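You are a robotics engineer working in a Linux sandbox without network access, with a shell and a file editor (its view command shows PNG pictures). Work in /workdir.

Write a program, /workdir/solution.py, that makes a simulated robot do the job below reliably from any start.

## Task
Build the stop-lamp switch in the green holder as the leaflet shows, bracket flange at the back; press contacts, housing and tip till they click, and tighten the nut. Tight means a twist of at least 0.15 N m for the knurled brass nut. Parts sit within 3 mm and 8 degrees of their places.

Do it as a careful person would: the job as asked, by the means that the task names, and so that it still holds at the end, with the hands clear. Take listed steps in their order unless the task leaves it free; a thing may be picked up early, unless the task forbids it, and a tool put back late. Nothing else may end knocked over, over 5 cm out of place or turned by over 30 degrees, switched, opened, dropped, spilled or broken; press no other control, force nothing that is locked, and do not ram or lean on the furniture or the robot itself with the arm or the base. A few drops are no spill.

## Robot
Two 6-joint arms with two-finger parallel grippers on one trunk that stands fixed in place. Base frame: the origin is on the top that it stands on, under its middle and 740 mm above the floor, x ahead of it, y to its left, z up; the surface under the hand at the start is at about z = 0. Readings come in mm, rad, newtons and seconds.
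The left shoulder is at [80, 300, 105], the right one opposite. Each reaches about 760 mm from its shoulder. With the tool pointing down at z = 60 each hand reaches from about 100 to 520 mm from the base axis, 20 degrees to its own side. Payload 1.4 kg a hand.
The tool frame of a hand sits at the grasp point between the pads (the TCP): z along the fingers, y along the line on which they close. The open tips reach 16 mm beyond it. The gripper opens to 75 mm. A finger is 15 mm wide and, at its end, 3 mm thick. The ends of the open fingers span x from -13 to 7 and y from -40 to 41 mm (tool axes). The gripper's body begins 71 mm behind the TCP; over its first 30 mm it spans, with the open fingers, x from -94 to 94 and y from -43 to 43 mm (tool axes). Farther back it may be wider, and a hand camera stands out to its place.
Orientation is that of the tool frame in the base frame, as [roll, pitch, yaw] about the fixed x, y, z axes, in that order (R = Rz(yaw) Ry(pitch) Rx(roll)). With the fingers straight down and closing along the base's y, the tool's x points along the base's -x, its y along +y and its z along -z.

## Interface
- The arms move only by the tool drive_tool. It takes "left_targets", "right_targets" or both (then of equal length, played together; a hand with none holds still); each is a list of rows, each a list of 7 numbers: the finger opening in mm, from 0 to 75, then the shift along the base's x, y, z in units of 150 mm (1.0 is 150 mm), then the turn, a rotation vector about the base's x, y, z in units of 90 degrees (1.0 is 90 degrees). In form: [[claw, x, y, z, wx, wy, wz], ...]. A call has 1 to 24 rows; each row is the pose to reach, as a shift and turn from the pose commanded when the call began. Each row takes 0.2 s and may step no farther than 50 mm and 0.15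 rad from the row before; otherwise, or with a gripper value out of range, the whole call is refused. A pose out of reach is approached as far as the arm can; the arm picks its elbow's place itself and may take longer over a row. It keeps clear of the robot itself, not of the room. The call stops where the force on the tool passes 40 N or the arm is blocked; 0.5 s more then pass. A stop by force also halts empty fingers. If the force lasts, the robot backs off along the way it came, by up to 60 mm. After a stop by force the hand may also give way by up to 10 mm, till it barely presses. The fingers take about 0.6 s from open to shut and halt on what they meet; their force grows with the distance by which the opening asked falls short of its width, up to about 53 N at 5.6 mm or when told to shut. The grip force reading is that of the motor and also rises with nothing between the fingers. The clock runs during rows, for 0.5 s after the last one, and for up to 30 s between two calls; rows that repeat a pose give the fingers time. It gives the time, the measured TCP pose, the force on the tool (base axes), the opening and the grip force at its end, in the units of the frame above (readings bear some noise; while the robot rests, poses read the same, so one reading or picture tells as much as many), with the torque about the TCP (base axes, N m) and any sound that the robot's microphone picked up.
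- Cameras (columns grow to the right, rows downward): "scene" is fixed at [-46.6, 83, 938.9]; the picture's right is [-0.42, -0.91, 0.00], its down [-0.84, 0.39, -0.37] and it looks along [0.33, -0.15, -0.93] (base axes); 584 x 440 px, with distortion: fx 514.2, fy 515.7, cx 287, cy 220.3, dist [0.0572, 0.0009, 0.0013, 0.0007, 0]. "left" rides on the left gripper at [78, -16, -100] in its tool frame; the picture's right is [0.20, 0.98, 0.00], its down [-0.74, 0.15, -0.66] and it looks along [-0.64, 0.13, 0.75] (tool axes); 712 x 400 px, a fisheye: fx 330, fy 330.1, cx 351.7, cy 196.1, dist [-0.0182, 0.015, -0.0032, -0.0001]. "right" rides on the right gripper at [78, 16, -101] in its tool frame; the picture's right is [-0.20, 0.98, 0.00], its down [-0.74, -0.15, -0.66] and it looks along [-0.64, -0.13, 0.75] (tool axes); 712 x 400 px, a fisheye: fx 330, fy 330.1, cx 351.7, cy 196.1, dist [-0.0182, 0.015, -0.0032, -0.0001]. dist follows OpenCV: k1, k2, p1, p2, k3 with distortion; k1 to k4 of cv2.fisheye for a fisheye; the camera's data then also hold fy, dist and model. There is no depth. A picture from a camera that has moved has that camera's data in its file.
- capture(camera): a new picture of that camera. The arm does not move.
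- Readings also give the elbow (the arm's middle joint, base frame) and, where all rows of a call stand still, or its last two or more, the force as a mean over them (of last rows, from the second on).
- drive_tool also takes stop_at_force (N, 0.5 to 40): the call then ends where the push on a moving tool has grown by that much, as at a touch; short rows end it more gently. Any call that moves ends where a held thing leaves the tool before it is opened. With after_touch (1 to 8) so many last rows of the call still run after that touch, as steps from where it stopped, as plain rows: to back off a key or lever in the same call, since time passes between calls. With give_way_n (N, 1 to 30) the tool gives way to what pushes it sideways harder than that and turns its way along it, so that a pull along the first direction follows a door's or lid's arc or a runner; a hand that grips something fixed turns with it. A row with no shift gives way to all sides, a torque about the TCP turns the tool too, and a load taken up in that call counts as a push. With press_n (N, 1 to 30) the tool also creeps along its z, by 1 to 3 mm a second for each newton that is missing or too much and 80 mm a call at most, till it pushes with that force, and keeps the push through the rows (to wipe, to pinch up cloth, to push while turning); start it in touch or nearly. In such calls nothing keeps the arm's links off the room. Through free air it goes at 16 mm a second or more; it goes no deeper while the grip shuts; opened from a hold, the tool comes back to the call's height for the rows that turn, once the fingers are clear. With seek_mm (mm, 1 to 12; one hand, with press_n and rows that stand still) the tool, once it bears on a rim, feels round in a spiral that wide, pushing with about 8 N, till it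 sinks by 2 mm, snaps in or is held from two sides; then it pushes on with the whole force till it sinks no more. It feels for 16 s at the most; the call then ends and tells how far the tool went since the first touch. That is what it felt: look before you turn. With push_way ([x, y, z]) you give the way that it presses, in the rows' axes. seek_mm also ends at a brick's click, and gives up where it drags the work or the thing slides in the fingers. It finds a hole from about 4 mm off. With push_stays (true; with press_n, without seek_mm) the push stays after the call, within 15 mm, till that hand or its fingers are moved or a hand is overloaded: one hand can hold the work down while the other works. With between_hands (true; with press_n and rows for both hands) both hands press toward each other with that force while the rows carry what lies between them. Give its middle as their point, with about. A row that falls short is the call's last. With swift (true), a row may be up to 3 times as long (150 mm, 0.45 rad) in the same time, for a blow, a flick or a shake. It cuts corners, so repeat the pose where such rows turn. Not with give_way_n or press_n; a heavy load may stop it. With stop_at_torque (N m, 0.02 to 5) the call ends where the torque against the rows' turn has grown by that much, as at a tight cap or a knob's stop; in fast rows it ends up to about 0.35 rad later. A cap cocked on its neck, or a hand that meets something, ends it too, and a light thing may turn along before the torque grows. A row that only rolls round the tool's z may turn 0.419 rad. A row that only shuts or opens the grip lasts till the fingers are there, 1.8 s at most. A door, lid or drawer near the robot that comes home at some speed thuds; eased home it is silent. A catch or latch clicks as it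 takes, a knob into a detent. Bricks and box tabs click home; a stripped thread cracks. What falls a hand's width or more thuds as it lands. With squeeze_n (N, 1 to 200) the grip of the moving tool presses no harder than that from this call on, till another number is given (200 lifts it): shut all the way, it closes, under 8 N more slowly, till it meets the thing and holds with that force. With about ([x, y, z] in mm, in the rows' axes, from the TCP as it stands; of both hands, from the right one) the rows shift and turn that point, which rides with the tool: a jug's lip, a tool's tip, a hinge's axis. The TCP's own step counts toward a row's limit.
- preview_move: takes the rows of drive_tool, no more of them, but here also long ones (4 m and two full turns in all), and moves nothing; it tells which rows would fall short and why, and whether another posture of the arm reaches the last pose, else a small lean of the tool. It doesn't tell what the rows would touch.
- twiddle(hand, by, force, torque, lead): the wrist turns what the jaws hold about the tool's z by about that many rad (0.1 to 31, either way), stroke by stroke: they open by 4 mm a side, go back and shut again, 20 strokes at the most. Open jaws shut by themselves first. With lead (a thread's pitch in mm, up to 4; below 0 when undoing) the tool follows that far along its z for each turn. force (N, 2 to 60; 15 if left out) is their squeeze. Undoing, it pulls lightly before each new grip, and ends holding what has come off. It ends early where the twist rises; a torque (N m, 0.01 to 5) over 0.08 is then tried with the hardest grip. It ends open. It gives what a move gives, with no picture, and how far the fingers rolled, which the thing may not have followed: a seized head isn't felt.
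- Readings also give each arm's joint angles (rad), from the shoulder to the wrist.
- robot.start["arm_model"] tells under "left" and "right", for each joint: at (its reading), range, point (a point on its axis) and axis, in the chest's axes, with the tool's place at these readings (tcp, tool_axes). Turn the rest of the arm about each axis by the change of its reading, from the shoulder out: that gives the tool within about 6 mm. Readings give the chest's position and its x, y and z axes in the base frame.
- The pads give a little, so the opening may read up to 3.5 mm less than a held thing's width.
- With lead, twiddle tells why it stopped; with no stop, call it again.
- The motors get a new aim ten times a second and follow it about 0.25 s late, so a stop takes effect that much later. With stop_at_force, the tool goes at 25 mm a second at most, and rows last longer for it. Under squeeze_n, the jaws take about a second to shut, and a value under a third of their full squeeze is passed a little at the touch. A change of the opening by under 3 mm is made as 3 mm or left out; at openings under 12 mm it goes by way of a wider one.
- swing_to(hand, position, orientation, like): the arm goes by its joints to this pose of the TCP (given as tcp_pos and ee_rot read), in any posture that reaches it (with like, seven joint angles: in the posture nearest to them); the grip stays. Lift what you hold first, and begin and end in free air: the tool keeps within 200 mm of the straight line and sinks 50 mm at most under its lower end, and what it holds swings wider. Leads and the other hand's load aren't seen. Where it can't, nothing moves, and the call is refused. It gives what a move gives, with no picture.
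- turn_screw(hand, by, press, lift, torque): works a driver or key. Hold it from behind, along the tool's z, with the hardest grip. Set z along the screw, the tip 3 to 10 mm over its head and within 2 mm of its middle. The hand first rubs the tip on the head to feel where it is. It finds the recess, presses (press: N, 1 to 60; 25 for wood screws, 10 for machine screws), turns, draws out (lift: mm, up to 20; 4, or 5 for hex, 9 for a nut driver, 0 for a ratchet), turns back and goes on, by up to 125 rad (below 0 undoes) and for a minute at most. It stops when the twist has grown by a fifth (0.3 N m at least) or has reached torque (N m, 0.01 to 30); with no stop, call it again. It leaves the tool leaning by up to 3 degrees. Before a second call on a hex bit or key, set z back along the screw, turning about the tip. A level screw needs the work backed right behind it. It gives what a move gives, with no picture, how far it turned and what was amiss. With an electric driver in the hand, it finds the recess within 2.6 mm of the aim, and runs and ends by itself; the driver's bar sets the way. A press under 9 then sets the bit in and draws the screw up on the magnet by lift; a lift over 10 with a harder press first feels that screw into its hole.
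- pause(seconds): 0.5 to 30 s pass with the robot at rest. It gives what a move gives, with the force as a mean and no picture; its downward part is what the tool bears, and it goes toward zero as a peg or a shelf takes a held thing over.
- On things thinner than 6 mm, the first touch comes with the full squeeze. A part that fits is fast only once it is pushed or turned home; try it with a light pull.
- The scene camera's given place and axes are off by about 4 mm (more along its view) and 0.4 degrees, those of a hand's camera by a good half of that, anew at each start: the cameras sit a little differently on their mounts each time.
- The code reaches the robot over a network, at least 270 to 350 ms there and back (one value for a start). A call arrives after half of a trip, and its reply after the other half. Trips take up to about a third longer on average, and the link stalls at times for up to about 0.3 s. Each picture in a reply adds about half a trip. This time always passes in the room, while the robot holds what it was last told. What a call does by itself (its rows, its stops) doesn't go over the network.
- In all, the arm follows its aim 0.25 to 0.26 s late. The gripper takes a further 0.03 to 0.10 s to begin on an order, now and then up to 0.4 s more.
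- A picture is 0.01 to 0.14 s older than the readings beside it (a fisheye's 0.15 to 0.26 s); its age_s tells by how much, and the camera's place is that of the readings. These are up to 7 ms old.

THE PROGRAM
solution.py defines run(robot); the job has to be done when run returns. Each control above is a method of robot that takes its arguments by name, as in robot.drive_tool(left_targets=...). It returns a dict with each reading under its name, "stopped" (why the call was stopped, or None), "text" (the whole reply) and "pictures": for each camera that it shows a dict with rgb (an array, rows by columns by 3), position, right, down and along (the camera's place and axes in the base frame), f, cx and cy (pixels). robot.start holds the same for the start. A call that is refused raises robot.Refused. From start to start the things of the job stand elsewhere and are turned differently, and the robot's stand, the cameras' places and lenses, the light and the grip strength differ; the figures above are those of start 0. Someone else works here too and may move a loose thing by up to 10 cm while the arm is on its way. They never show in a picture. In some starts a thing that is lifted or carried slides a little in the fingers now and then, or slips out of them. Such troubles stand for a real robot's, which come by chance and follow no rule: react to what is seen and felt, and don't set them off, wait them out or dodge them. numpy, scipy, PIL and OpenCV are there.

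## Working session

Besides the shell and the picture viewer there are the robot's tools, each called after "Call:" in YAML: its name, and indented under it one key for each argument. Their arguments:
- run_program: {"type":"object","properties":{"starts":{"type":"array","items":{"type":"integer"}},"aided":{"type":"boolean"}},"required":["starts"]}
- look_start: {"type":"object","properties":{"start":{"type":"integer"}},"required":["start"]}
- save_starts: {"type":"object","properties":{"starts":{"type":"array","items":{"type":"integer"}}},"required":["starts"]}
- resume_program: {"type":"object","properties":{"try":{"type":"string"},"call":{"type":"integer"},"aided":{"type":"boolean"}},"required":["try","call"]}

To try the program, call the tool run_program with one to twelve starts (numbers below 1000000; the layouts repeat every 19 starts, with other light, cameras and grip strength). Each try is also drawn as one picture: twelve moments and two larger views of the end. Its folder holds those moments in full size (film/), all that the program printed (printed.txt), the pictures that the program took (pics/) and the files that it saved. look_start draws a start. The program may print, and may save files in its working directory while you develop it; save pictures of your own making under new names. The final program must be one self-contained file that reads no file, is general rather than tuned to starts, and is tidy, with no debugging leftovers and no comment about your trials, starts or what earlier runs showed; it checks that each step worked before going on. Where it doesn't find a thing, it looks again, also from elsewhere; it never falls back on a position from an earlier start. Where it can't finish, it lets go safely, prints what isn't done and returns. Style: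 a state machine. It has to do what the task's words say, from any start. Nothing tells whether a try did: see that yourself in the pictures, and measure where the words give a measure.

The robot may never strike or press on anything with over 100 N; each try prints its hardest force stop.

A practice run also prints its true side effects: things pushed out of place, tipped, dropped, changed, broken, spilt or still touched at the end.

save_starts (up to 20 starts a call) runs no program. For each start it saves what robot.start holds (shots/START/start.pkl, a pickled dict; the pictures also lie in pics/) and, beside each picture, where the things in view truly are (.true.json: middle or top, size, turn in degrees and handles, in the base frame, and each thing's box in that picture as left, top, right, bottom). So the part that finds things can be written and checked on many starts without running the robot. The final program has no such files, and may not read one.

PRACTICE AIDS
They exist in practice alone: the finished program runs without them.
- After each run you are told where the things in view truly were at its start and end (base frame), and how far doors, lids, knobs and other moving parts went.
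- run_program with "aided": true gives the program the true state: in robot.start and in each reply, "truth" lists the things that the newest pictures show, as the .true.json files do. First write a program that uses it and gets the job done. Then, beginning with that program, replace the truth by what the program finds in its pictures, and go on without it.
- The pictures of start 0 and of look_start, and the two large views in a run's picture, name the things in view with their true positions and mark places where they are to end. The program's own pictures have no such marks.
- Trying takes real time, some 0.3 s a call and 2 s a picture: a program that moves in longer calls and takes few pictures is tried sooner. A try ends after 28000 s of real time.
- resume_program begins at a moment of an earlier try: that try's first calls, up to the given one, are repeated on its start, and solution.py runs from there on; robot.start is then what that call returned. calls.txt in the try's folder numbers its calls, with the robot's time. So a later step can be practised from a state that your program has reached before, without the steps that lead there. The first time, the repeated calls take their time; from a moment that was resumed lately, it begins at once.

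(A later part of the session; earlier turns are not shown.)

```bash
cd /workdir && cat src/a_geometry.py && cat src/d_arm.py
```

```text
"""Builds the stop-lamp switch in the green holder, step by step as on the leaflet.

The right hand assembles. The left hand is a second eye and fetches parts that lie too far
left. The arms' readings are some degrees off, so every pose that matters is measured by
fitting edge models of the fixtures, the parts and the fingers to the hand cameras' pictures.
Lengths are in mm, angles in rad, and poses are 4 x 4 matrices in the base frame.
"""
import functools
import itertools

import cv2
import numpy as np
from scipy.optimize import least_squares
from scipy.spatial import ConvexHull, cKDTree
from scipy.spatial.distance import cdist
from scipy.spatial.transform import Rotation

DEG = np.pi / 180
X, Y, Z = np.eye(3)


# ---------------------------------------------------------------------------- rigid poses

def turn(vector):
    return cv2.Rodrigues(np.asarray(vector, float))[0]


def rotvec(matrix):
    return Rotation.from_matrix(matrix[:3, :3]).as_rotvec()


def pose(position=(0, 0, 0), rotation=None):
    result = np.eye(4)
    result[:3, 3] = position
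    if rotation is not None:
        result[:3, :3] = rotation
    return result


def spun(axis, angle):
    return pose(rotation=turn(np.asarray(axis, float) * angle))


def inverse(t):
    return pose(-t[:3, :3].T @ t[:3, 3], t[:3, :3].T)


def carry(t, points):
    return np.asarray(points, float) @ t[:3, :3].T + t[:3, 3]


def shifted(t, shift):
    return pose(t[:3, 3] + shift, t[:3, :3])


def nudged(t, step):
    """The pose shifted by step[:3] and turned about its own origin by step[3:]."""
    return pose(t[:3, 3] + step[:3], turn(step[3:]) @ t[:3, :3])


def gap(t, reference):
    """The step that nudges reference onto t."""
    return np.r_[t[:3, 3] - reference[:3, 3], rotvec(t[:3, :3] @ reference[:3, :3].T)]


def norm(vector):
    return float(np.linalg.norm(vector))


def unit(vectors):
    vectors = np.asarray(vectors, float)
    return vectors / (np.linalg.norm(vectors, axis=-1, keepdims=True) + 1e-12)


def angle_between(a, b):
    return float(np.arccos(np.clip(unit(a) @ unit(b), -1, 1)))


def heading(vector):
    return float(np.arctan2(vector[1], vector[0]))


def wrap(angle, period=2 * np.pi):
    return (angle + period / 2) % period - period / 2


def turn_onto(a, b):
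    """The smallest rotation that takes direction a to direction b."""
    return turn(unit(np.cross(a, b)) * angle_between(a, b))


def meeting(eyes, points):
    """Where the lines from two eyes through two points come closest, and how close."""
    rays = unit(np.subtract(points, eyes))
    lengths = np.linalg.lstsq(np.c_[rays[0], -rays[1]], eyes[1] - eyes[0], rcond=None)[0]
    ends = eyes + lengths[:, None] * rays
    return ends.mean(axis=0), norm(ends[0] - ends[1])


def stiffness(shift, twist, axes=np.eye(3), pivot=(0, 0, 0)):
    """Inverse covariance of a pose from its spreads along and about axes through a pivot beside it."""
    result, lever = np.zeros((6, 6)), np.eye(6)
    result[:3, :3] = axes @ np.diag(np.ones(3) / np.square(shift)) @ axes.T
    result[3:, 3:] = axes @ np.diag(np.ones(3) / np.square(twist)) @ axes.T
    lever[:3, 3:] = np.cross(np.eye(3), pivot).T
    return lever.T @ result @ lever


# ---------------------------------------------------------------------------- shapes

class Shape:
    """Convex solids, for hiding and touching, and the edges that a camera sees on them."""

    FACETS = 16

    def __init__(self, spacing=1.2):
        self.spacing = spacing
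        self.points = np.zeros((0, 3))
        self.tangents = np.zeros((0, 3))
        self.solids = []
        self.corners = []
        self.tints = []
        self.cones, self.sheets = [], []
        self.skins, self.first_mark = {}, 0
        self.low, self.high = np.full(3, np.inf), np.full(3, -np.inf)

    def line(self, a, b):
        a, b = np.asarray(a, float), np.asarray(b, float)
        count = max(1, int(norm(b - a) / self.spacing - 0.37))
        shares = (np.arange(count) + 1) / (count + 1)
        self.points = np.vstack([self.points, a + shares[:, None] * (b - a)])
        self.tangents = np.vstack([self.tangents, np.tile(unit(b - a), (count, 1))])
        return self

    def path(self, corners):
        for a, b in zip(corners, corners[1:]):
            self.line(a, b)
        return self

    def rim(self, dx, dy, z, at=(0, 0)):
        corners = [(at[0] + i * dx / 2, at[1] + j * dy / 2, z)
                   for i, j in ((1, 1), (-1, 1), (-1, -1), (1, -1), (1, 1))]
        return self.path(corners)

    def ring(self, diameter, z, at=(0, 0)):
        count = max(12, int(np.pi * diameter / self.spacing + 0.37))
        angles = np.arange(count) * 2 * np.pi / count
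        out = np.c_[np.cos(angles), np.sin(angles), np.zeros(count)]
        self.points = np.vstack([self.points, out * diameter / 2 + [at[0], at[1], z]])
        self.tangents = np.vstack([self.tangents, np.cross(Z, out)])
        return self

    def marks(self):
        """The edges that follow are the marks that tell the thing's ends apart."""
        self.first_mark = len(self.points)
        return self

    def solid(self, corners, tint=None):
        corners = np.asarray(corners, float)
        self.solids.append(np.unique(ConvexHull(corners).equations.round(6), axis=0))
        self.corners.append(corners)
        self.tints.append(tint)
        self.low, self.high = np.minimum(self.low, corners.min(axis=0)), np.maximum(self.high, corners.max(axis=0))
        return self

    def box(self, dx, dy, z0, z1, tint=None, at=(0, 0), rims=(0, 1)):
        feet = [(at[0] + i * dx / 2, at[1] + j * dy / 2) for i in (-1, 1) for j in (-1, 1)]
        for index in rims:
            self.rim(dx, dy, (z0, z1)[index], at)
        if z1 - z0 > 2.5:
            for x, y in feet:
                self.line((x, y, z0), (x, y, z1))
        return self.solid([(x, y, z) for x, y in feet for z in (z0, z1)], tint)

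    def cone(self, d0, d1, z0, z1, tint=None, at=(0, 0), rims=(0, 1)):
        for index in rims:
            self.ring((d0, d1)[index], (z0, z1)[index], at)
        if z1 - z0 > 2.5:
            self.cones.append((np.array(at, float), d0 / 2, d1 / 2, z0, z1))
        angles = np.arange(self.FACETS) * 2 * np.pi / self.FACETS
        return self.solid([(at[0] + d / 2 * np.cos(a), at[1] + d / 2 * np.sin(a), z)
                           for d, z in ((d0, z0), (d1, z1)) for a in angles], tint)

    def sheet(self, corners, thickness):
        """The rim of a thin plate in the plane y = 0, with the plate on the right of the way."""
        self.sheets.append((Shape(self.spacing).path([(x, 0, z) for x, z in corners]), thickness))
        return self

    def edges(self, eye):
        """Edge points and tangents, with the outlines that thin and round solids show to this eye."""
        points, tangents = [self.points], [self.tangents]
        for rim, thickness in self.sheets:
            facing = (np.cross(rim.tangents, Y) * (eye - rim.points)).sum(axis=1)
            points.append(rim.points - np.outer(np.sign(facing * eye[1]), Y) * thickness / 2)
            tangents.append(rim.tangents)
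        for at, r0, r1, z0, z1 in self.cones:
            way = eye[:2] - at
            reach = (r0 + (r1 - r0) * (eye[2] - z0) / (z1 - z0)) / (norm(way) + 1e-9)
            count = max(2, int((z1 - z0) / self.spacing - 0.37))
            shares = (np.arange(count)[:, None] + 1) / (count + 1)
            for side in (-1, 1):
                angle = heading(way) + side * np.arccos(np.clip(reach, -1, 1))
                out = np.array([np.cos(angle), np.sin(angle)])
                a, b = np.r_[at + r0 * out, z0], np.r_[at + r1 * out, z1]
                points.append(a + shares * (b - a))
                tangents.append(np.tile(unit(b - a), (count, 1)))
        return np.vstack(points), np.vstack(tangents)

    def first_hits(self, starts, end, grow):
        """For each segment to a common end, the share of the way at which it enters (inf: never)."""
        result = np.full(len(starts), np.inf)
        columns = np.vstack([np.transpose(starts), np.ones(len(starts))])
        for planes in self.solids:
            height = planes @ columns
            climb = (planes @ np.r_[end, 1])[:, None] - height
            share = (grow - height) / np.where(np.abs(climb) < 1e-9, 1e-9, climb)
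            enter = np.where(climb <= -1e-9, share, 0).max(axis=0).clip(0)
            leave = np.where(climb > -1e-9, share, 1).min(axis=0).clip(None, 1)
            result = np.minimum(result, np.where(enter < leave, enter, np.inf))
        return result

    def hides(self, points, eye, grow=-0.08):
        return np.isfinite(self.first_hits(points, eye, grow))

    def skin(self, spacing):
        """Points all over the solids' surfaces, about that far apart."""
        if spacing not in self.skins:
            points = []
            for corners in self.corners:
                for a, b, c in corners[ConvexHull(corners).simplices]:
                    count = int(2 * max(norm(b - a), norm(c - a), norm(c - b)) / spacing) + 1
                    i, j = np.tril_indices(count + 1)
                    points.append(a + (np.outer(i - j, b - a) + np.outer(j, c - a)) / count)
            points = np.vstack(self.corners + points)
            _, first = np.unique(np.floor(points / spacing), axis=0, return_index=True)
            self.skins[spacing] = np.unique(np.vstack(self.corners + [points[first]]), axis=0)
        return self.skins[spacing]

    def coloured(self, tint):
        """For each solid of a colour, the points of the skin that lie on it."""
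        skin = self.skin(norm(self.high - self.low) / 16)
        columns = np.vstack([skin.T, np.ones(len(skin))])
        return [skin[(planes @ columns).max(axis=0) < 0.01]
                for planes, own in zip(self.solids, self.tints) if own == tint]

    def distance(self, points):
        """A lower bound of each point's distance from the shape, negative inside it."""
        columns = np.vstack([np.transpose(points), np.ones(len(points))])
        return np.min([(planes @ columns).max(axis=0) for planes in self.solids], axis=0)


# ---------------------------------------------------------------------------- arms

JOINTS = [0, 1, 3, 4, 5, 6]
FINGERS_DOWN = np.diag([-1.0, 1, -1])
POSE_WEIGHT = np.array([1, 1, 1, 150, 150, 150])


class Stopped(Exception):
    """The robot ended a move early."""


class Chain:
    """An arm's kinematics, as the robot reads them or with their errors.

    The errors are the joints' zeros, the sag of three joints, the tool's seat and the base's place.
    """

    SPREAD = np.array([0.03] + [0.035] * 5 + [0.008] * 3 + [1.0, 1.0, 2.0] + [0.005] * 3 + [8.0] * 2)

    def __init__(self, start, side):
        model = start["arm_model"][side]
        chest = np.array(start["chest position"], float).round()
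        self.home = np.array(model["at"])[JOINTS]
        self.limits = np.array(model["range"])[JOINTS]
        self.points = np.array(model["point"])[JOINTS] + chest
        self.axes = unit(np.array(model["axis"])[JOINTS])
        self.tool = pose(model["tcp"] + chest,
                         Rotation.from_matrix(np.array(model["tool_axes"]).T).as_matrix())
        self.errors = None

    def links(self, joints):
        """The tool's pose, and each joint's axis and a point on it."""
        rotation, shift, axes, points = np.eye(3), np.zeros(3), [], []
        for axis, point, angle in zip(self.axes, self.points, joints - self.home):
            axes.append(rotation @ axis)
            points.append(rotation @ point + shift)
            rotation = rotation @ turn(axis * angle)
            shift = points[-1] - rotation @ point
        return pose(shift, rotation) @ self.tool, np.array(axes), np.array(points)

    def plain(self, joints):
        tool, axes, points = self.links(joints)
        return tool, np.vstack([np.cross(axes, tool[:3, 3] - points).T, axes.T])

    def actual(self, joints):
        """The angles at which the joints truly stand."""
        sag = self.errors[6:9] * self.plain(joints)[1][2, 1:4] / 300
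        return joints + self.errors[:6] + np.r_[0, sag, 0, 0]

    def forward(self, joints):
        """The tool's pose and its Jacobian."""
        if self.errors is None:
            return self.plain(joints)
        tool, jacobian = self.plain(self.actual(joints))
        tool = tool @ pose(self.errors[9:12], turn(self.errors[12:15]))
        return shifted(tool, np.r_[self.errors[15:], 0]), jacobian

    def guess(self, tool):
        """Joint angles from the arm's build, good enough to start from."""
        base, shoulder, elbow, wrist, cross, flange = self.points
        centre = np.r_[flange[:2], cross[2]]
        aim = carry(tool @ inverse(self.tool), centre) - base
        swing = heading(aim)
        local = turn(-Z * swing) @ tool[:3, :3] @ self.tool[:3, :3].T
        pitch = np.arctan2(local[0, 2], local[2, 2])
        roll, spin = -np.arcsin(np.clip(local[1, 2], -1, 1)), np.arctan2(local[1, 0], local[1, 1])
        aim = np.array([norm(aim[:2]), 0, aim[2]]) + base - shoulder - turn(Y * pitch) @ (centre - wrist)
        aim, upper, fore = aim[::2], (elbow - shoulder)[::2], (wrist - elbow)[::2]
        a, b = norm(upper), norm(fore)
        bend = np.arccos(np.clip((aim @ aim - a * a - b * b) / (2 * a * b), -1, 1))
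        first = heading(upper) - heading(aim) - np.arctan2(b * np.sin(bend), a + b * np.cos(bend))
        second = bend - heading(upper) + heading(fore)
        signs = np.sign((self.axes * [Z, Y, Y, Y, X, Z]).sum(axis=1))
        return self.home + signs * [swing, first, second, wrap(pitch - first - second), roll, spin]

    def solve(self, tool, joints=None):
        """The joint angles for a tool pose, limits aside; None where there are none."""
        joints = self.guess(tool) if joints is None else joints
        for _ in range(10):
            reached, jacobian = self.forward(joints)
            miss = gap(tool, reached) * POSE_WEIGHT
            if np.abs(miss).max() < 0.02:
                return joints
            weighted = jacobian * POSE_WEIGHT[:, None]
            step = np.linalg.solve(weighted.T @ weighted + 4 * np.eye(6), weighted.T @ miss)
            joints = joints + step * min(1, 0.4 / np.abs(step).max())
        return None

    def room(self, joints):
        """How far the joints are from their nearest limit."""
        if joints is None:
            return -1.0
        return float(min((joints - self.limits[:, 0]).min(), (self.limits[:, 1] - joints).min()))


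class Arm:
    """One arm: where its hand truly is, what it was last told, and its moves."""

    FRICTION = np.array([1, 4, 2.5, 6.5, 7.5, 8]) * 1e-3
    MOST_LAG = np.array([25, 35, 40, 45, 40, 45]) * 1e-3
    JOINT_STIFFNESS = np.array([300, 420, 280, 15, 15, 15]) * 1e3
    READ_NOISE = 1.5e-3
    MARGIN = 0.04
    LEAST_BEND = 0.7

    def __init__(self, robot, side):
        self.robot, self.side, self.reply = robot, side, robot.start
        self.sign = 1 if side == "right" else -1
        self.told, self.true = Chain(robot.start, side), Chain(robot.start, side)
        self.true.errors = np.zeros(len(Chain.SPREAD))
        self.true.limits[2, 0] = self.LEAST_BEND
        self.base = self.told.points[0]
        self.palm = palm_shape(self.sign)
        lens = np.array([[-0.2031, -0.7385, -0.643], [0.9792, -0.1533, -0.1332], [0, -0.6565, 0.7543]])
        if side == "left":
            lens = np.diag([1, -1, 1]) @ lens @ np.diag([-1, 1, 1])
        self.mount = pose([78.2, 16.2 * self.sign, -98.5], Rotation.from_matrix(lens).as_matrix())
        self.read = self.told.home.copy()
        self.command = self.read.copy()
        self.bias, self.way, self.jitter = np.zeros((3, 6))
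        self.grip, self.opening = 75.0, 75.0
        self.sightings, self.sounds = [], ""

    @property
    def joints(self):
        return self.read + self.bias

    @property
    def tool(self):
        return self.true.forward(self.joints)[0]

    @property
    def force(self):
        return np.array(self.reply[self.side + "_contact_force"], float)

    @property
    def twist(self):
        """The torque about the vertical that the tool meets."""
        return float(self.reply[self.side + "_wrist_torque"][2])

    def solids(self, tool=None, opening=None):
        tool = self.tool if tool is None else tool
        places = finger_places(self.opening if opening is None else opening)
        return [(FINGER, tool @ place) for place in places] + [(self.palm, tool)]

    def balls(self, joints):
        """Centres of the balls, with BALL_RADII, that cover the links from the shoulder to the wrist."""
        _, axes, points = self.true.links(self.true.actual(joints))
        shoulder, elbow, wrist, cross, flange = points[1:] + np.r_[self.true.errors[15:], 0]
        ahead = unit(wrist - elbow)
        crest = elbow + 30 * ahead + 55 * np.cross(ahead, axes[2])
        shares = np.linspace(0, 1, 6)[:, None]
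        return np.vstack([shoulder + shares * (elbow - shoulder), crest + shares * (wrist - crest),
                          cross, cross - 36 * self.sign * axes[4], flange])

    def reach(self, tool, joints=None):
        """The joint angles that truly bring the tool to a pose, or None."""
        if joints is None and self.true.room(self.true.guess(tool)) < -0.2:
            return None
        joints = self.true.solve(tool, joints)
        return joints if self.true.room(joints) > self.MARGIN else None

    def attitude(self, point, spin, lean=0.0, tilt=0.0):
        """A tool orientation, told against the line from the arm's base to a point."""
        return (turn(Z * heading(point - self.base)) @ turn(-Y * lean) @ turn(X * tilt)
                @ turn(Z * spin) @ FINGERS_DOWN)

    # ------------------------------------------------------------------------ seeing

    def take(self, reply):
        self.reply = reply
        self.sounds += str(reply.get("heard") or "")
        self.opening = float(reply[self.side + "_opening"])
        angles = np.array(reply[self.side + "_joint angles"], float)[JOINTS]
        tool = pose(reply[self.side + "_tcp_pos"],
                    Rotation.from_euler("xyz", reply[self.side + "_ee_rot"]).as_matrix())
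        solved = self.told.solve(tool, angles)
        self.read = angles if solved is None else (angles + solved) / 2
        return reply

    def look(self):
        """A picture from the hand's camera, placed by the calibrated readings."""
        view = View(self.robot.capture(camera=self.side)["pictures"][self.side])
        view.arm, view.joints = self, self.read.copy()
        view.pose = self.tool @ self.mount
        view.hand = self.solids(inverse(self.mount))[:2] + [(CARRIAGE, inverse(self.mount))]
        return view

    def fit_mount(self, views):
        """Finds the camera's seat on the hand from the fingers in (view, opening) pairs."""
        def gather(place, reach, afresh):
            terms = []
            for view, opening in views:
                view.pose, view.hand = place, []
                fingers = [(FINGER, at) for at in finger_places(opening)]
                for (_, at), other in zip(fingers, fingers[::-1]):
                    world, offsets, weights, slopes, clear = edge_terms(view, at, *view.seen_edges(FINGER, at, [other]), reach)
                    terms.append((world, offsets, weights, -slopes, clear))
            return terms

        ray = unit(TIP * Z - self.mount[:3, 3])
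        starts = [shifted(self.mount, depth * ray + [0, y, z])
                  for depth in (-7, 0, 7) for y in (-3, 0, 3) for z in (-4, 0, 4)]
        fit = max((solve_pose(start, self.mount, stiffness(5, 0.003), gather, WIDE) for start in starts),
                  key=lambda fit: fit.agreement)
        self.mount = fit.pose
        return fit.agreement

    def calibrate(self):
        """Fits the chain's errors to all sightings of the fixtures."""
        for robust in (np.inf, 60, 25, 25):
            normal = np.diag(1 / Chain.SPREAD ** 2)
            pull = -normal @ self.true.errors
            for joints, camera, information in self.sightings:
                tool, jacobian = self.true.forward(joints)
                lever = np.eye(6)
                lever[:3, 3:] = np.cross(np.eye(3), camera[:3, 3] - tool[:3, 3]).T
                slopes = lever @ np.c_[jacobian, jacobian[:, 1:4] * jacobian[2, 1:4] / 300,
                                       np.kron(np.eye(2), tool[:3, :3]), np.eye(6)[:, :2]]
                play = slopes[:, :6] * self.READ_NOISE
                weight = np.linalg.inv(np.linalg.inv(information + stiffness(50, 1)) + play @ play.T
                                       + np.linalg.inv(stiffness(0.15, 0.0005)))
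                miss = gap(camera, tool @ self.mount)
                weight = weight / (1 + miss @ weight @ miss / robust)
                normal, pull = normal + slopes.T @ weight @ slopes, pull + slopes.T @ weight @ miss
            self.true.errors = self.true.errors + np.linalg.solve(normal, pull)
        self.bias = np.zeros(6)

    def learn(self, view, information):
        """Takes the hand's pose from a view whose camera was fitted to the fixtures."""
        if all(np.abs(view.joints - sighting[0]).max() > 0.1 for sighting in self.sightings):
            self.sightings.append((view.joints, view.pose, information))
            self.calibrate()
        joints = self.true.solve(view.pose @ inverse(self.mount), self.joints)
        if joints is not None and np.array_equal(view.joints, self.read):
            self.bias = joints - self.read

    def correct(self, shift):
        """Takes note that the hand is somewhat off the place where it was thought to be."""
        self.bias = self.bias + np.linalg.lstsq(self.true.forward(self.joints)[1], np.r_[shift, 0, 0, 0], rcond=1e-5)[0]

    # ------------------------------------------------------------------------ moving

    def rows(self, commands):
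        origin = self.told.plain(self.command)[0]
        steps = [gap(self.told.plain(command)[0], origin) for command in commands]
        return [[float(v) for v in (self.grip, *step[:3] / 150, *step[3:] / (np.pi / 2))] for step in steps]

    def send(self, commands, **options):
        """Plays joint commands as rows; raises Stopped if the robot ends the move early."""
        low, high = self.told.limits[:, 0] + 0.004, self.told.limits[:, 1] - 0.004
        commands = [np.clip(command, low, high) for command in commands]
        for first in range(0, len(commands), 22):
            batch = commands[first:first + 22]
            reply = self.take(self.robot.drive_tool(**{self.side + "_targets": self.rows(batch)}, **options))
            trace(self, batch)  # dev
            moves, self.command = np.abs(batch[-1] - self.command).max() > 0.01, batch[-1]
            amiss = reply["stopped"] or next((key for key in reply if "out of reach" in key or ("leant" in key and moves)), None)
            if amiss:
                self.forget_command()
                raise Stopped(amiss)

    def forget_command(self):
        self.command, self.way, self.jitter = self.read.copy(), np.zeros(6), np.zeros(6)

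    def spread(self, commands, pace):
        """Fills in rows between the commands, so that no row is longer than pace."""
        rows, last = [], self.command
        for command in commands:
            moves = np.array([self.told.plain(last + share * (command - last))[1] @ (command - last)
                              for share in (0, 0.5, 1)])
            count = int(np.ceil(max(np.linalg.norm(moves[:, :3], axis=1).max() / pace,
                                    np.linalg.norm(moves[:, 3:], axis=1).max() / 0.13,
                                    np.abs(command - last)[:3].max() / 0.1, 1e-3)))
            rows += [last + (command - last) * (i + 1) / count for i in range(count)]
            last = command
        return rows

    def travel(self, waypoints, pace=36):
        """Goes through joint waypoints in free air."""
        self.bias, self.jitter = np.zeros((2, 6))
        for a, b in zip([self.command] + waypoints, waypoints):
            self.way = np.where(np.abs(b - a) > 2 * self.FRICTION, np.sign(b - a), self.way)
        rows = self.spread(waypoints, pace)
        self.send(rows + [rows[-1]])
        if (np.abs(self.command - self.read) > self.MOST_LAG).any():
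            note("anchor", self.side, ((self.command - self.read) * 1e3).round(1), self.reply["text"][-300:])  # dev
            self.forget_command()

    def line(self, tool, stride):
        """Joint waypoints along the straight line to a pose, as far as it is within reach."""
        waypoints = [self.joints - self.jitter]
        origin = self.true.forward(waypoints[0])[0]
        step = gap(tool, origin)
        count = int(np.ceil(max(norm(step[:3]) / stride, norm(step[3:]) / 0.1, 1e-3)))
        for index in range(count):
            joints = self.true.solve(nudged(origin, step * (index + 1) / count), waypoints[-1])
            if self.true.room(joints) < 0:
                break
            waypoints.append(joints)
        return waypoints

    def glide(self, tool, trust=0.6, stride=4):
        """Goes straight to a pose near by, leading each joint across its friction where it turns.

        The arm jitters round its aim, so the next move makes up for only a share of the miss.
        """
        waypoints = self.line(tool, stride)
        rows, lead, mark = [], self.command - waypoints[0], waypoints[0]
        for joints in waypoints[1:]:
            moved = ((joints - mark) * self.way > 0) | (np.abs(joints - mark) > 0.2 * self.FRICTION)
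            way = np.where(moved, np.sign(joints - mark), self.way)
            lead = lead + (way - self.way) * self.FRICTION
            self.way, mark = way, np.where(moved, joints, mark)
            rows.append(mark + lead)
        if rows:
            rows = self.spread(rows, 45)
            self.send(rows + [rows[-1]])
            self.jitter = (1 - trust) * (self.joints - mark)

    def miss(self, tool, point):
        """How far a point that rides with the tool is from where a tool pose would put it."""
        return carry(tool, point) - carry(self.tool, point)

    def settle(self, tool, tolerance=0.7):
        """Goes to a pose again and again till the fingertips rest close to it; gives their miss."""
        held_up = 0
        for trust in (0.7, 0.5, 0.5, 0.4, 0.4, 0.4):
            miss = self.miss(tool, TIP * Z)
            held_up = held_up + 1 if miss[2] < -1.6 else 0
            if held_up > 2 or (norm(miss) < tolerance and norm(gap(tool, self.tool)[3:]) < 0.025):
                break
            self.glide(tool, trust)
            tolerance += 0.04
        return self.miss(tool, TIP * Z)

    def lower(self, tool, point, first, last, stride, trust=0.0, slack=2.15):
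        """Sinks from one height above a pose to another; False where a point of the tool is held up.

        Misses are made up for only while the tool is still above the pose.
        """
        count, lag = int(np.ceil(max(0, first - last) / stride)), 0.0
        for height in np.linspace(last, first, count + 1)[::-1]:
            aim = shifted(tool, height * Z)
            self.glide(nudged(aim, self.yielding(min(0, 0.8 - lag))), trust * (height > 0.5))
            moved(pose(carry(aim, point)), pose(carry(self.tool, point)), self.force)  # dev
            lag = -self.miss(aim, point)[2]
            if lag + 0.25 * np.clip(self.force[2], 0, 6) > slack:
                return False
        return True

    def draw(self, rise):
        """Pulls the tool straight up in short steps, for a thing in a slot; False if that holds it back.

        A thing that sticks is eased and pulled again for as long as it comes.
        """
        start, height, eased = self.tool, 0.0, -9.0
        while height > eased + 0.7:
            eased, lag = height, 0.0
            for _ in range(5):
                aim = shifted(start, (height + min(13, 6 + 0.7 * lag)) * Z)
                self.glide(nudged(aim, self.yielding(lag + 1.5)), 0.0)
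                moved(aim, self.tool, self.force)  # dev
                height, lag = self.tool[2, 3] - start[2, 3], max(0, aim[2, 3] - self.tool[2, 3])
                if height > rise and lag < 7:
                    return True
            self.glide(shifted(start, (height - 2) * Z), 0.0)
            height = self.tool[2, 3] - start[2, 3]
        return False

    def load(self, force):
        """How far the command must lead the joints for the tool to push with a force."""
        return self.true.forward(self.joints)[1][:3].T @ force / self.JOINT_STIFFNESS

    def yielding(self, lag):
        """How far aside the aim has to lie for a tool that lags below it to pull straight up."""
        give = self.true.forward(self.joints)[1] @ self.load(Z)
        return give * [1, 1, 0, 1, 1, 1] * lag / give[2]

    def set_grip(self, opening, **options):
        self.grip = float(np.clip(opening, 0, 75))
        self.send([self.command] * 3, **options)
```

```bash
cd /workdir && sed -n 1,400p src/i_job.py
```

```text
# ---------------------------------------------------------------------------- the leaflet

class Step:
    """One part of the leaflet: its seat on its host and the gates that it passes on the way there.

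    A gate is a height on the part's axis and a point of another thing that it has to meet.
    It is passed once the part has gone on by the entry.
    """

    def __init__(self, name, kind, host, seat, gates, drop=0.0, push=0.0, squeeze=40, yaw=0.0, entry=3.0):
        self.name, self.kind, self.host, self.seat, self.gates = name, KINDS[kind], host, seat, gates
        self.drop, self.push, self.squeeze, self.yaw, self.entry = drop, push, squeeze, yaw, entry


PLUNGER_TOP, NECK_TOP = ("plunger", (0, 0, 41)), ("housing", (0, 0, 51))
STEPS = [
    Step("base", "base", "holder", (0, 0, 11), [(0, "holder", (0, 0, 23))]),
    Step("right contact", "contact", "base", (0, -9, 4.2), [(0, "base", (0, -9, 18.2))], push=28, squeeze=50),
    Step("left contact", "contact", "base", (0, 9, 4.2), [(0, "base", (0, 9, 18.2))], push=28, squeeze=50),
    Step("spring", "spring", "base", (0, 0, 18.2), [(0, "base", (0, 0, 28))], drop=4.5),
    Step("slider", "slider", "base", (0, 0, 27.6), [(0, "base", (0, 0, 32.1))], drop=1.0),
    Step("plunger", "plunger", "slider", (0, 0, 9.4), [(0, "slider", (0, 0, 15.9))]),
    Step("housing", "housing", "base", (0, 0, 14), [(0, *PLUNGER_TOP), (33, *PLUNGER_TOP), (0, "base", (0, 0, 18.2))],
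         push=28, squeeze=50),
    Step("bracket", "bracket", "housing", (0, 0, 34.9), [(0, *PLUNGER_TOP), (0, *NECK_TOP)], drop=1.5,
         yaw=2.5 * DEG),
    Step("washer", "washer", "housing", (0, 0, 36.9), [(0, *PLUNGER_TOP), (0, *NECK_TOP)], drop=6),
    Step("nut", "nut", "housing", (0, 0, 43.9), [(0, *PLUNGER_TOP), (0, *NECK_TOP)]),
    Step("tip", "tip", "plunger", (0, 0, 34), [(0, *PLUNGER_TOP)], push=28, entry=0.2)]
NUT_DOWN, NUT_TWIST, NUT_OPENING, STROKE = 38.9, 0.2, 33.0, 120 * DEG
FIRST_CONVICTION = 4
SEARCH_ORDER = ["housing", "tip", "base", "right contact", "left contact", "slider", "bracket", "nut",
                "plunger", "spring", "washer"]


# ---------------------------------------------------------------------------- the job

class Job:
    """The state machine. Each state is a method that returns the next state."""

    MOST_TRIES = 12

    def __init__(self, robot):
        self.bench = Bench(robot)
        self.todo, self.done = list(STEPS), []
        self.tries = self.jams = self.misses = self.conviction = 0
        self.hold = self.goal = None
        self.leads = {step.name: [] for step in STEPS}
        self.views, self.twists, self.heights = [], [], []
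        self.surveyed = self.watching = self.threaded = self.clicked = False

    def run(self, state=None):
        state = state or self.set_up
        while state is not None:
            checkpoint(self, state)  # dev
            try:
                state = state()
            except Exception as trouble:
                print(f"{self.step.name if self.todo else 'end'}: {trouble}")
                note("TROUBLE", Dev.state, trouble if isinstance(trouble, (Stopped, Trouble)) else traceback.format_exc())  # dev
                state = None if state == self.park else self.park if state == self.give_up else self.again(self.recover)
        print("Not done: " + ", ".join(step.name for step in self.todo) if self.todo else "The switch is built.")

    def again(self, state, share=1.0):
        """The state in which to try once more, as long as the step has tries left."""
        self.tries += share
        return state if self.tries < self.MOST_TRIES else self.give_up

    @property
    def step(self):
        return self.todo[0]

    # ------------------------------------------------------------------------ states

    def set_up(self):
        """Finds the cameras' seats, the holder and the arms' errors, and looks over the table."""
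        bench, attempt = self.bench, int(self.tries)
        if not attempt:
            fit_mounts(bench)
        bench.floor, self.views = Floor(), []
        for arm in (bench.left, bench.right):
            arm.sightings, arm.true.errors = [], np.zeros(len(Chain.SPREAD))
        above = bench.look_from_above()
        places = holder_candidates(above)
        if attempt or not places:
            places = spot_holder(bench, attempt) + places
        if not places:
            raise Trouble("the holder doesn't show")
        place = min(places, key=lambda place: sum(norm(place[:3, 3] - tried) < 40 for tried in bench.ruled_out))
        note("holder", show(gap(place, pose())), len(places))  # dev
        bench.ruled_out.append(place[:3, 3])
        bench.put("holder", HOLDER, place)
        self.map_floor([above, View(bench.robot.start["pictures"]["scene"])])
        for arm in (bench.left, bench.right):
            for view in calibrate(bench, arm):
                self.map_floor([view])
                self.views.append(view)
            if len(arm.sightings) < 4:
                raise Trouble("the hand cameras don't find the holder")
            note("errors", arm.side, len(arm.sightings), (arm.true.errors / Chain.SPREAD).round(1))  # dev
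            self.views += sweep(bench, arm)
            if arm is bench.left:
                bench.go(arm, bench.parking(arm))
        return self.survey

    def survey(self):
        """Finds the fixtures and the parts in the pictures taken so far."""
        bench, views = self.bench, self.views
        self.map_floor(views)
        for name in ("rack", "stand"):
            place = locate_fixture(bench, views, name)
            if place is not None:
                bench.put(name, KINDS[name].shape, place)
        for view in views:
            if not view.registered and not register(bench, view):
                view.pose = view.arm.true.forward(view.joints)[0] @ view.arm.mount
        for step in sorted(STEPS, key=lambda step: SEARCH_ORDER.index(step.name)):
            found = locate(bench, views, step.kind, step.name, [step.kind.upright])
            for rank, (score, place) in enumerate(found[:3]):
                centre, leads = carry(place, step.kind.centre), self.leads[step.name]
                if score > (0.55 if rank else 0.3) and all(norm(centre - lead) > 40 for lead in leads):
                    leads.append(centre)
            if found and found[0][0] > 0.52:
                bench.put(step.name, step.kind.shape, found[0][1])
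        self.map_floor([])
        self.views, bench.ceiling, self.surveyed = [], 45, True
        return self.next_part

    def next_part(self):
        self.tries = self.jams = self.misses = 0
        self.hold = self.goal = None
        self.threaded = self.clicked = False
        self.conviction = FIRST_CONVICTION
        self.bench.shunned, self.bench.ruled_out = [], []
        return self.find if self.todo else self.park

    def find(self):
        """Makes sure that the step's part has a known pose."""
        bench, step = self.bench, self.step
        if step.name not in bench.things:
            place = search(bench, step.kind, step.name, self.leads[step.name], self.review)
            if place is None:
                self.tries += self.MOST_TRIES // 2
                raise Trouble("it is nowhere to be seen")
            bench.put(step.name, step.kind.shape, place)
            bench.floor.explain(step.kind.shape, place)
            self.map_floor([])
            self.conviction = FIRST_CONVICTION
        return self.plan

    def plan(self):
        """Chooses the hand, the grip and whether the part has to be put down on the way."""
        bench, step = self.bench, self.step
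        place, seat = bench.things[step.name][1], self.seat_site()
        lift = max(26, seat.lift) if norm((place - seat.place)[:2, 3]) < 15 else 26
        way = best_way(bench, seat, source=Site(step.name, step.kind, place, lift))
        self.hold, self.goal, self.jams = *(way[:2] if way else (None, None)), 0
        return self.take if way else self.shove

    def shove(self):
        """Pushes a part that no grip fits over the table to where there is more room."""
        bench, step = self.bench, self.step
        place, way = bench.things[step.name][1], way_to_shove(bench, step.name, step.kind)
        if way is None:
            raise Trouble("no grip fits")
        arm, tool, shift = way
        note("shove", arm.side, show_pose(bench, tool), shift)  # dev
        arm.grip = 0.0
        self.approach(arm, tool, 25)
        tool = shifted(tool, carry(self.sight(arm), step.kind.centre) - carry(place, step.kind.centre))
        arm.settle(shifted(tool, 18 * Z), 1.5)
        arm.lower(tool, TIP * Z, 12, -8, 1.5, 0.35, slack=3.2)
        tool = shifted(tool, (arm.tool[2, 3] - tool[2, 3]) * Z)
        if carry(tool, FINGER_ENDS)[:, 2].min() < bench.support(carry(place, step.kind.centre)) + 6:
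            tool = shifted(tool, min(3, 0.25 * np.ptp(carry(place, step.kind.corners)[:, 2]) - 0.6) * Z)
            for share in (0, 0.5, 1, 0.85):
                arm.glide(shifted(tool, share * shift), 0.0)
        self.withdraw(arm, 15)
        self.forget_part(carry(place, step.kind.centre) + 0.8 * shift)
        return self.again(self.find)

    def take(self):
        """Brings the open fingers round the part, with a new look at each height."""
        bench, step, hold, arm = self.bench, self.step, self.hold, self.hold.arm
        arm.grip = hold.opening
        self.approach(arm, hold.tool, hold.site.lift)
        heights = carry(hold.place, step.kind.corners)[:, 2]
        gaps = {lift: bench.finger_gap(shifted(hold.tool, lift * Z), hold.opening, (step.name,))
                for lift in (-1.5, *range(6, 34, 3))}
        hover = 1.4 * (gaps[-1.5] < 0 and np.ptp(heights) < 3)
        narrows = max([0] + [lift + 2 for lift, apart in gaps.items() if apart < 4.5 and lift > 0])
        above = max(narrows, heights.max() + 5 - carry(hold.tool, FINGER_ENDS)[:, 2].min())
        for lift in (above, hover + 1, hover):
            place = self.sight(arm)
            tool = place @ hold.twin @ hold.grip.pose
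            if norm(gap(tool, hold.tool) * [1, 1, 1, 25, 25, 25]) > 6:
                self.withdraw(arm)
                return self.again(self.plan)
            if lift == hover + 1 and narrows:
                arm.settle(shifted(tool, above * Z), 0.8)
                if not arm.lower(tool, TIP * Z, above - 3, lift + 2, 3, 0.35, slack=3.2):
                    raise Trouble("a finger meets something beside it")
            miss = arm.settle(shifted(tool, lift * Z), 1.6 if lift > hover else 0.7)
            note("take", round(lift, 1), show(gap(shifted(tool, lift * Z), arm.tool)))  # dev
            if miss[2] < -3 and self.headroom(arm.tool) > 6:
                raise Trouble("the fingers can't get down beside it")
        if norm(miss) > 1.5:
            miss = self.dip(shifted(tool, hover * Z))
        lowest = shifted(tool, (1 - self.headroom(tool)) * Z)
        doubtful = self.misses and not hover and bench.finger_gap(lowest, hold.opening) > 0.5
        if (miss[2] < -1.5 or doubtful) and self.headroom(tool) > -1 and carry(lowest, HAND_ENDS)[:, 2].min() > 8:
            self.feel_ground(lowest)
            miss = self.dip(shifted(tool, hover * Z))
        if miss[2] < -1.5 or norm(miss) > 3:
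            raise Trouble("the fingers can't get down beside it")
        if hover:
            arm.lower(tool, TIP * Z, -0.6, -4, 0.8)
            note("touch", show(gap(tool, arm.tool)), arm.force)  # dev
        return self.grasp

    def grasp(self):
        """Shuts the fingers on the part, gently at first, lifts it and looks how it sits."""
        bench, step, hold, arm = self.bench, self.step, self.hold, self.hold.arm
        place, width = bench.things[step.name][1] @ hold.twin, hold.grip.width
        for squeeze in (4, step.squeeze):
            arm.set_grip(0, squeeze_n=squeeze)
        note("shut", arm.opening, width, arm.reply[arm.side + "_gripper_force"])  # dev
        centre = carry(place, step.kind.centre)
        if not min(width - 3.6, 0.8 * width) < arm.opening < width + 1.5:
            bench.ruled_out += [centre] * (arm.opening < 1 and self.misses > 1)
            self.misses += 1
            raise Trouble("the fingers didn't close on it as planned")
        seat = inverse(arm.tool) @ place
        aside = carry(seat, carry(hold.grip.pose, 12 * Z))[1]
        bench.held[arm.side] = (step.kind.shape, shifted(seat, -aside * Y))
        self.forget_part()
        top = shifted(arm.tool, hold.site.lift * Z)
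        sunk = bench.support(centre) - carry(place, step.kind.corners)[:, 2].min()
        if sunk > 3 and not arm.draw(sunk):
            raise Trouble("it doesn't come out")
        arm.glide(top)
        self.weigh(arm, [bench.look(arm)])
        return self.carry

    def carry(self):
        """Keeps to the plan if the hand has about the grip that was planned; else plans anew."""
        bench, arm = self.bench, self.hold.arm
        grip = self.grip()
        if self.goal is None or not grip.near(self.goal.grip):
            way = best_way(bench, self.seat_site(), arm=arm, grip=grip, toll=4 * self.jams)
            if way is None:
                return self.let_fall
            self.goal = way[0]
        self.hold = self.goal
        note("carry", show_hold(bench, self.hold))  # dev
        return self.align if self.hold.site.final else self.put_down

    def put_down(self):
        """Sets the part on the table, to be taken anew."""
        bench, hold, arm = self.bench, self.hold, self.hold.arm
        self.approach(arm, hold.tool, hold.site.lift)
        self.weigh(arm, [bench.look(arm)])
        self.move_part(shifted(hold.place, 6 * Z))
        self.sink(hold.place, 4, hold.drop or -3, 1.2, 0.3)
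        self.let_go(hold.place)
        if hold.site.tips_to:
            self.forget_part()
        return self.again(self.find, 0.5)

    def let_fall(self):
        """Lets a part that can't be set down slide from the fingers just over the table."""
        bench, step, arm = self.bench, self.step, self.hold.arm
        spot = next(free_spots(bench, step.name, step.kind, arm))
        tool = pose(spot, arm.attitude(spot, 0, 15 * DEG))
        points = np.vstack([FINGER_ENDS, carry(bench.held[arm.side][1], step.kind.corners)])
        tool = shifted(tool, (2 - carry(tool, points)[:, 2].min()) * Z)
        self.approach(arm, tool, 30)
        arm.glide(shifted(tool, 6 * Z), 0.9)
        arm.glide(tool)
        arm.set_grip(arm.opening + 14)
        self.forget_part(carry(tool, TIP * Z))
        del bench.held[arm.side]
        self.withdraw(arm, 15)
        return self.again(self.find)

    def align(self):
        """Brings the part over its seat and the left camera beside it, and measures the grip."""
        bench, step, hold = self.bench, self.step, self.hold
        self.approach(bench.right, hold.tool, hold.site.lift)
        busy = [bench.right.reach(shifted(hold.tool, lift * Z)) for lift in (hold.site.lift, 0)] + [bench.right.joints]
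        path = way_to_watch(bench, step.kind.shape, shifted(hold.place, hold.site.lift * Z), busy)
        self.watching = path is not None
        if path:
            bench.left.travel(path)
        self.observe()
        if not self.grip().near(hold.grip):
            return self.again(self.carry, 0.5)
        self.move_part(shifted(self.gates()[0][1], 9 * Z), 0.9)
        return self.insert

    def insert(self):
        """Leads the part through its gates, with a new look and a new try where it stalls."""
        step, hold = self.step, self.hold
        index, stalls, hold.arm.sounds = 0, 0, ""
        while index < len(step.gates):
            rise, place = self.gates()[index]
            if self.rise() > rise + 2 or stalls:
                if self.rise() > rise + 6.5 and index:
                    self.sink(place, self.rise() - rise - 2.5, 4, 2.5)
                self.move_part(shifted(place, 4 * Z))
                self.observe()
                rise, place = self.gates()[index]
                place = shifted(place, 0.7 * (stalls > 1) * turn(Z * (2.1 * stalls + self.jams)) @ X)
            depth = min(step.entry + 1.5, rise - hold.drop)
            if self.sink(place, min(3, self.rise() - rise - 1), -depth, 1.1, 0.35) or self.rise() < rise - step.entry:
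                index, stalls = index + 1, 0
            else:
                stalls += 1
                note("stall", index, round(self.rise() - rise, 1))  # dev
                if stalls > 4:
                    raise Trouble("it jams at the entry")
        place = self.seat() @ hold.twin
        enough = max(6.3, 7.7 - step.entry) if step.push else max(hold.drop + 2.2, rise - 6)
        for _ in range(3):
            self.sink(place, self.rise() - 2, hold.drop or -2.5, 1.8)
            note("sunk to", show(gap(self.part(), self.seat() @ hold.twin)))  # dev
            place = None if self.rise() < enough else self.wriggle(place)
            if place is None:
                break
        if self.rise() > enough:
            raise Trouble("it stops short of its seat")
        return self.press if step.push else self.release

    def press(self):
        """Pushes harder and harder, following the part as it gives, till it clicks."""
        step, arm = self.step, self.bench.right
        rest, start, joints = arm.command, arm.tool, arm.joints
        for force in np.arange(4, step.push + 1, 4):
            if "snap" in arm.sounds or self.rise() < -11:
                break
            advance = np.clip(start[2, 3] - arm.tool[2, 3] - 1, 0, 9)
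            command = rest + arm.true.solve(shifted(start, -advance * Z), joints) - joints + arm.load(-force * Z)
            arm.send([(arm.command + command) / 2, command, command, command])
            note("press", force, arm.force, show(gap(self.part(), self.seat() @ self.hold.twin)))  # dev
        self.clicked = "snap" in arm.sounds
        rest = rest + arm.true.solve(shifted(start, min(0, arm.tool[2, 3] - start[2, 3] + 1) * Z), joints) - joints
        arm.send([rest + share * (arm.command - rest) for share in (0.75, 0.5, 0.25, 0, 0)])
        if not self.clicked and not -5 < self.rise() < 0.7:
            raise Trouble("it doesn't click")
        return self.release

    def release(self):
        self.let_go(self.seat())
        return self.check

    def check(self):
        """Looks whether the part sits in its place, from two more sides if that isn't clear."""
        step = self.step
        if not (self.in_place(step, self.watch(), sure=self.clicked) or self.in_place(step, self.look_at_holder())):
            raise Trouble("it doesn't sit in its place")
        return self.reach_nut if step.name == "nut" else self.tick_off

    def reach_nut(self):
        """Sets the open fingers round the nut."""
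        bench, arm = self.bench, self.bench.right
        self.threaded, self.watching, arm.grip = True, False, NUT_OPENING
        bench.go(bench.left, bench.parking(bench.left), 8)
        self.approach(arm, self.nut_tool(0), 14)
        self.nut_height()
        arm.settle(shifted(self.nut_tool(0), 11 * Z), 1.3)
        self.twists, self.heights = [], []
        return self.run_down

    def run_down(self):
        """One stroke with a grip so light that the fingers slip when the nut is down."""
        arm = self.bench.right
        self.grip_nut(10)
        arm.glide(shifted(self.nut_tool(STROKE), -0.6 * Z), 0.0)
        self.twists.append(arm.twist)
        arm.set_grip(NUT_OPENING)
        self.heights.append(self.nut_height())
        note("stroke", round(self.heights[-1], 2), self.twists[-1])  # dev
        down = sum(height < NUT_DOWN + 0.6 for height in self.heights)
        if len(self.heights) > 11 and np.mean(self.heights[-7:-3]) - 0.5 < np.mean(self.heights[-3:]) < NUT_DOWN + 2.2:
            down = 3
        if down > 2 or (down and self.twists[-1] > np.median(self.twists) + 0.08):
            return self.tighten
        if len(self.heights) > 24:
            raise Trouble("it doesn't run down the thread")
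        return self.run_down

    def tighten(self):
        """Turns on in small steps with a firm grip, till the twist stays well over that of the free nut."""
        arm, free = self.bench.right, np.median(self.twists)
        self.grip_nut(50)
        for angle in np.arange(2, 110, 2) * DEG:
            arm.glide(self.nut_tool(angle), 0.0)
            twists = [arm.twist - free]
```

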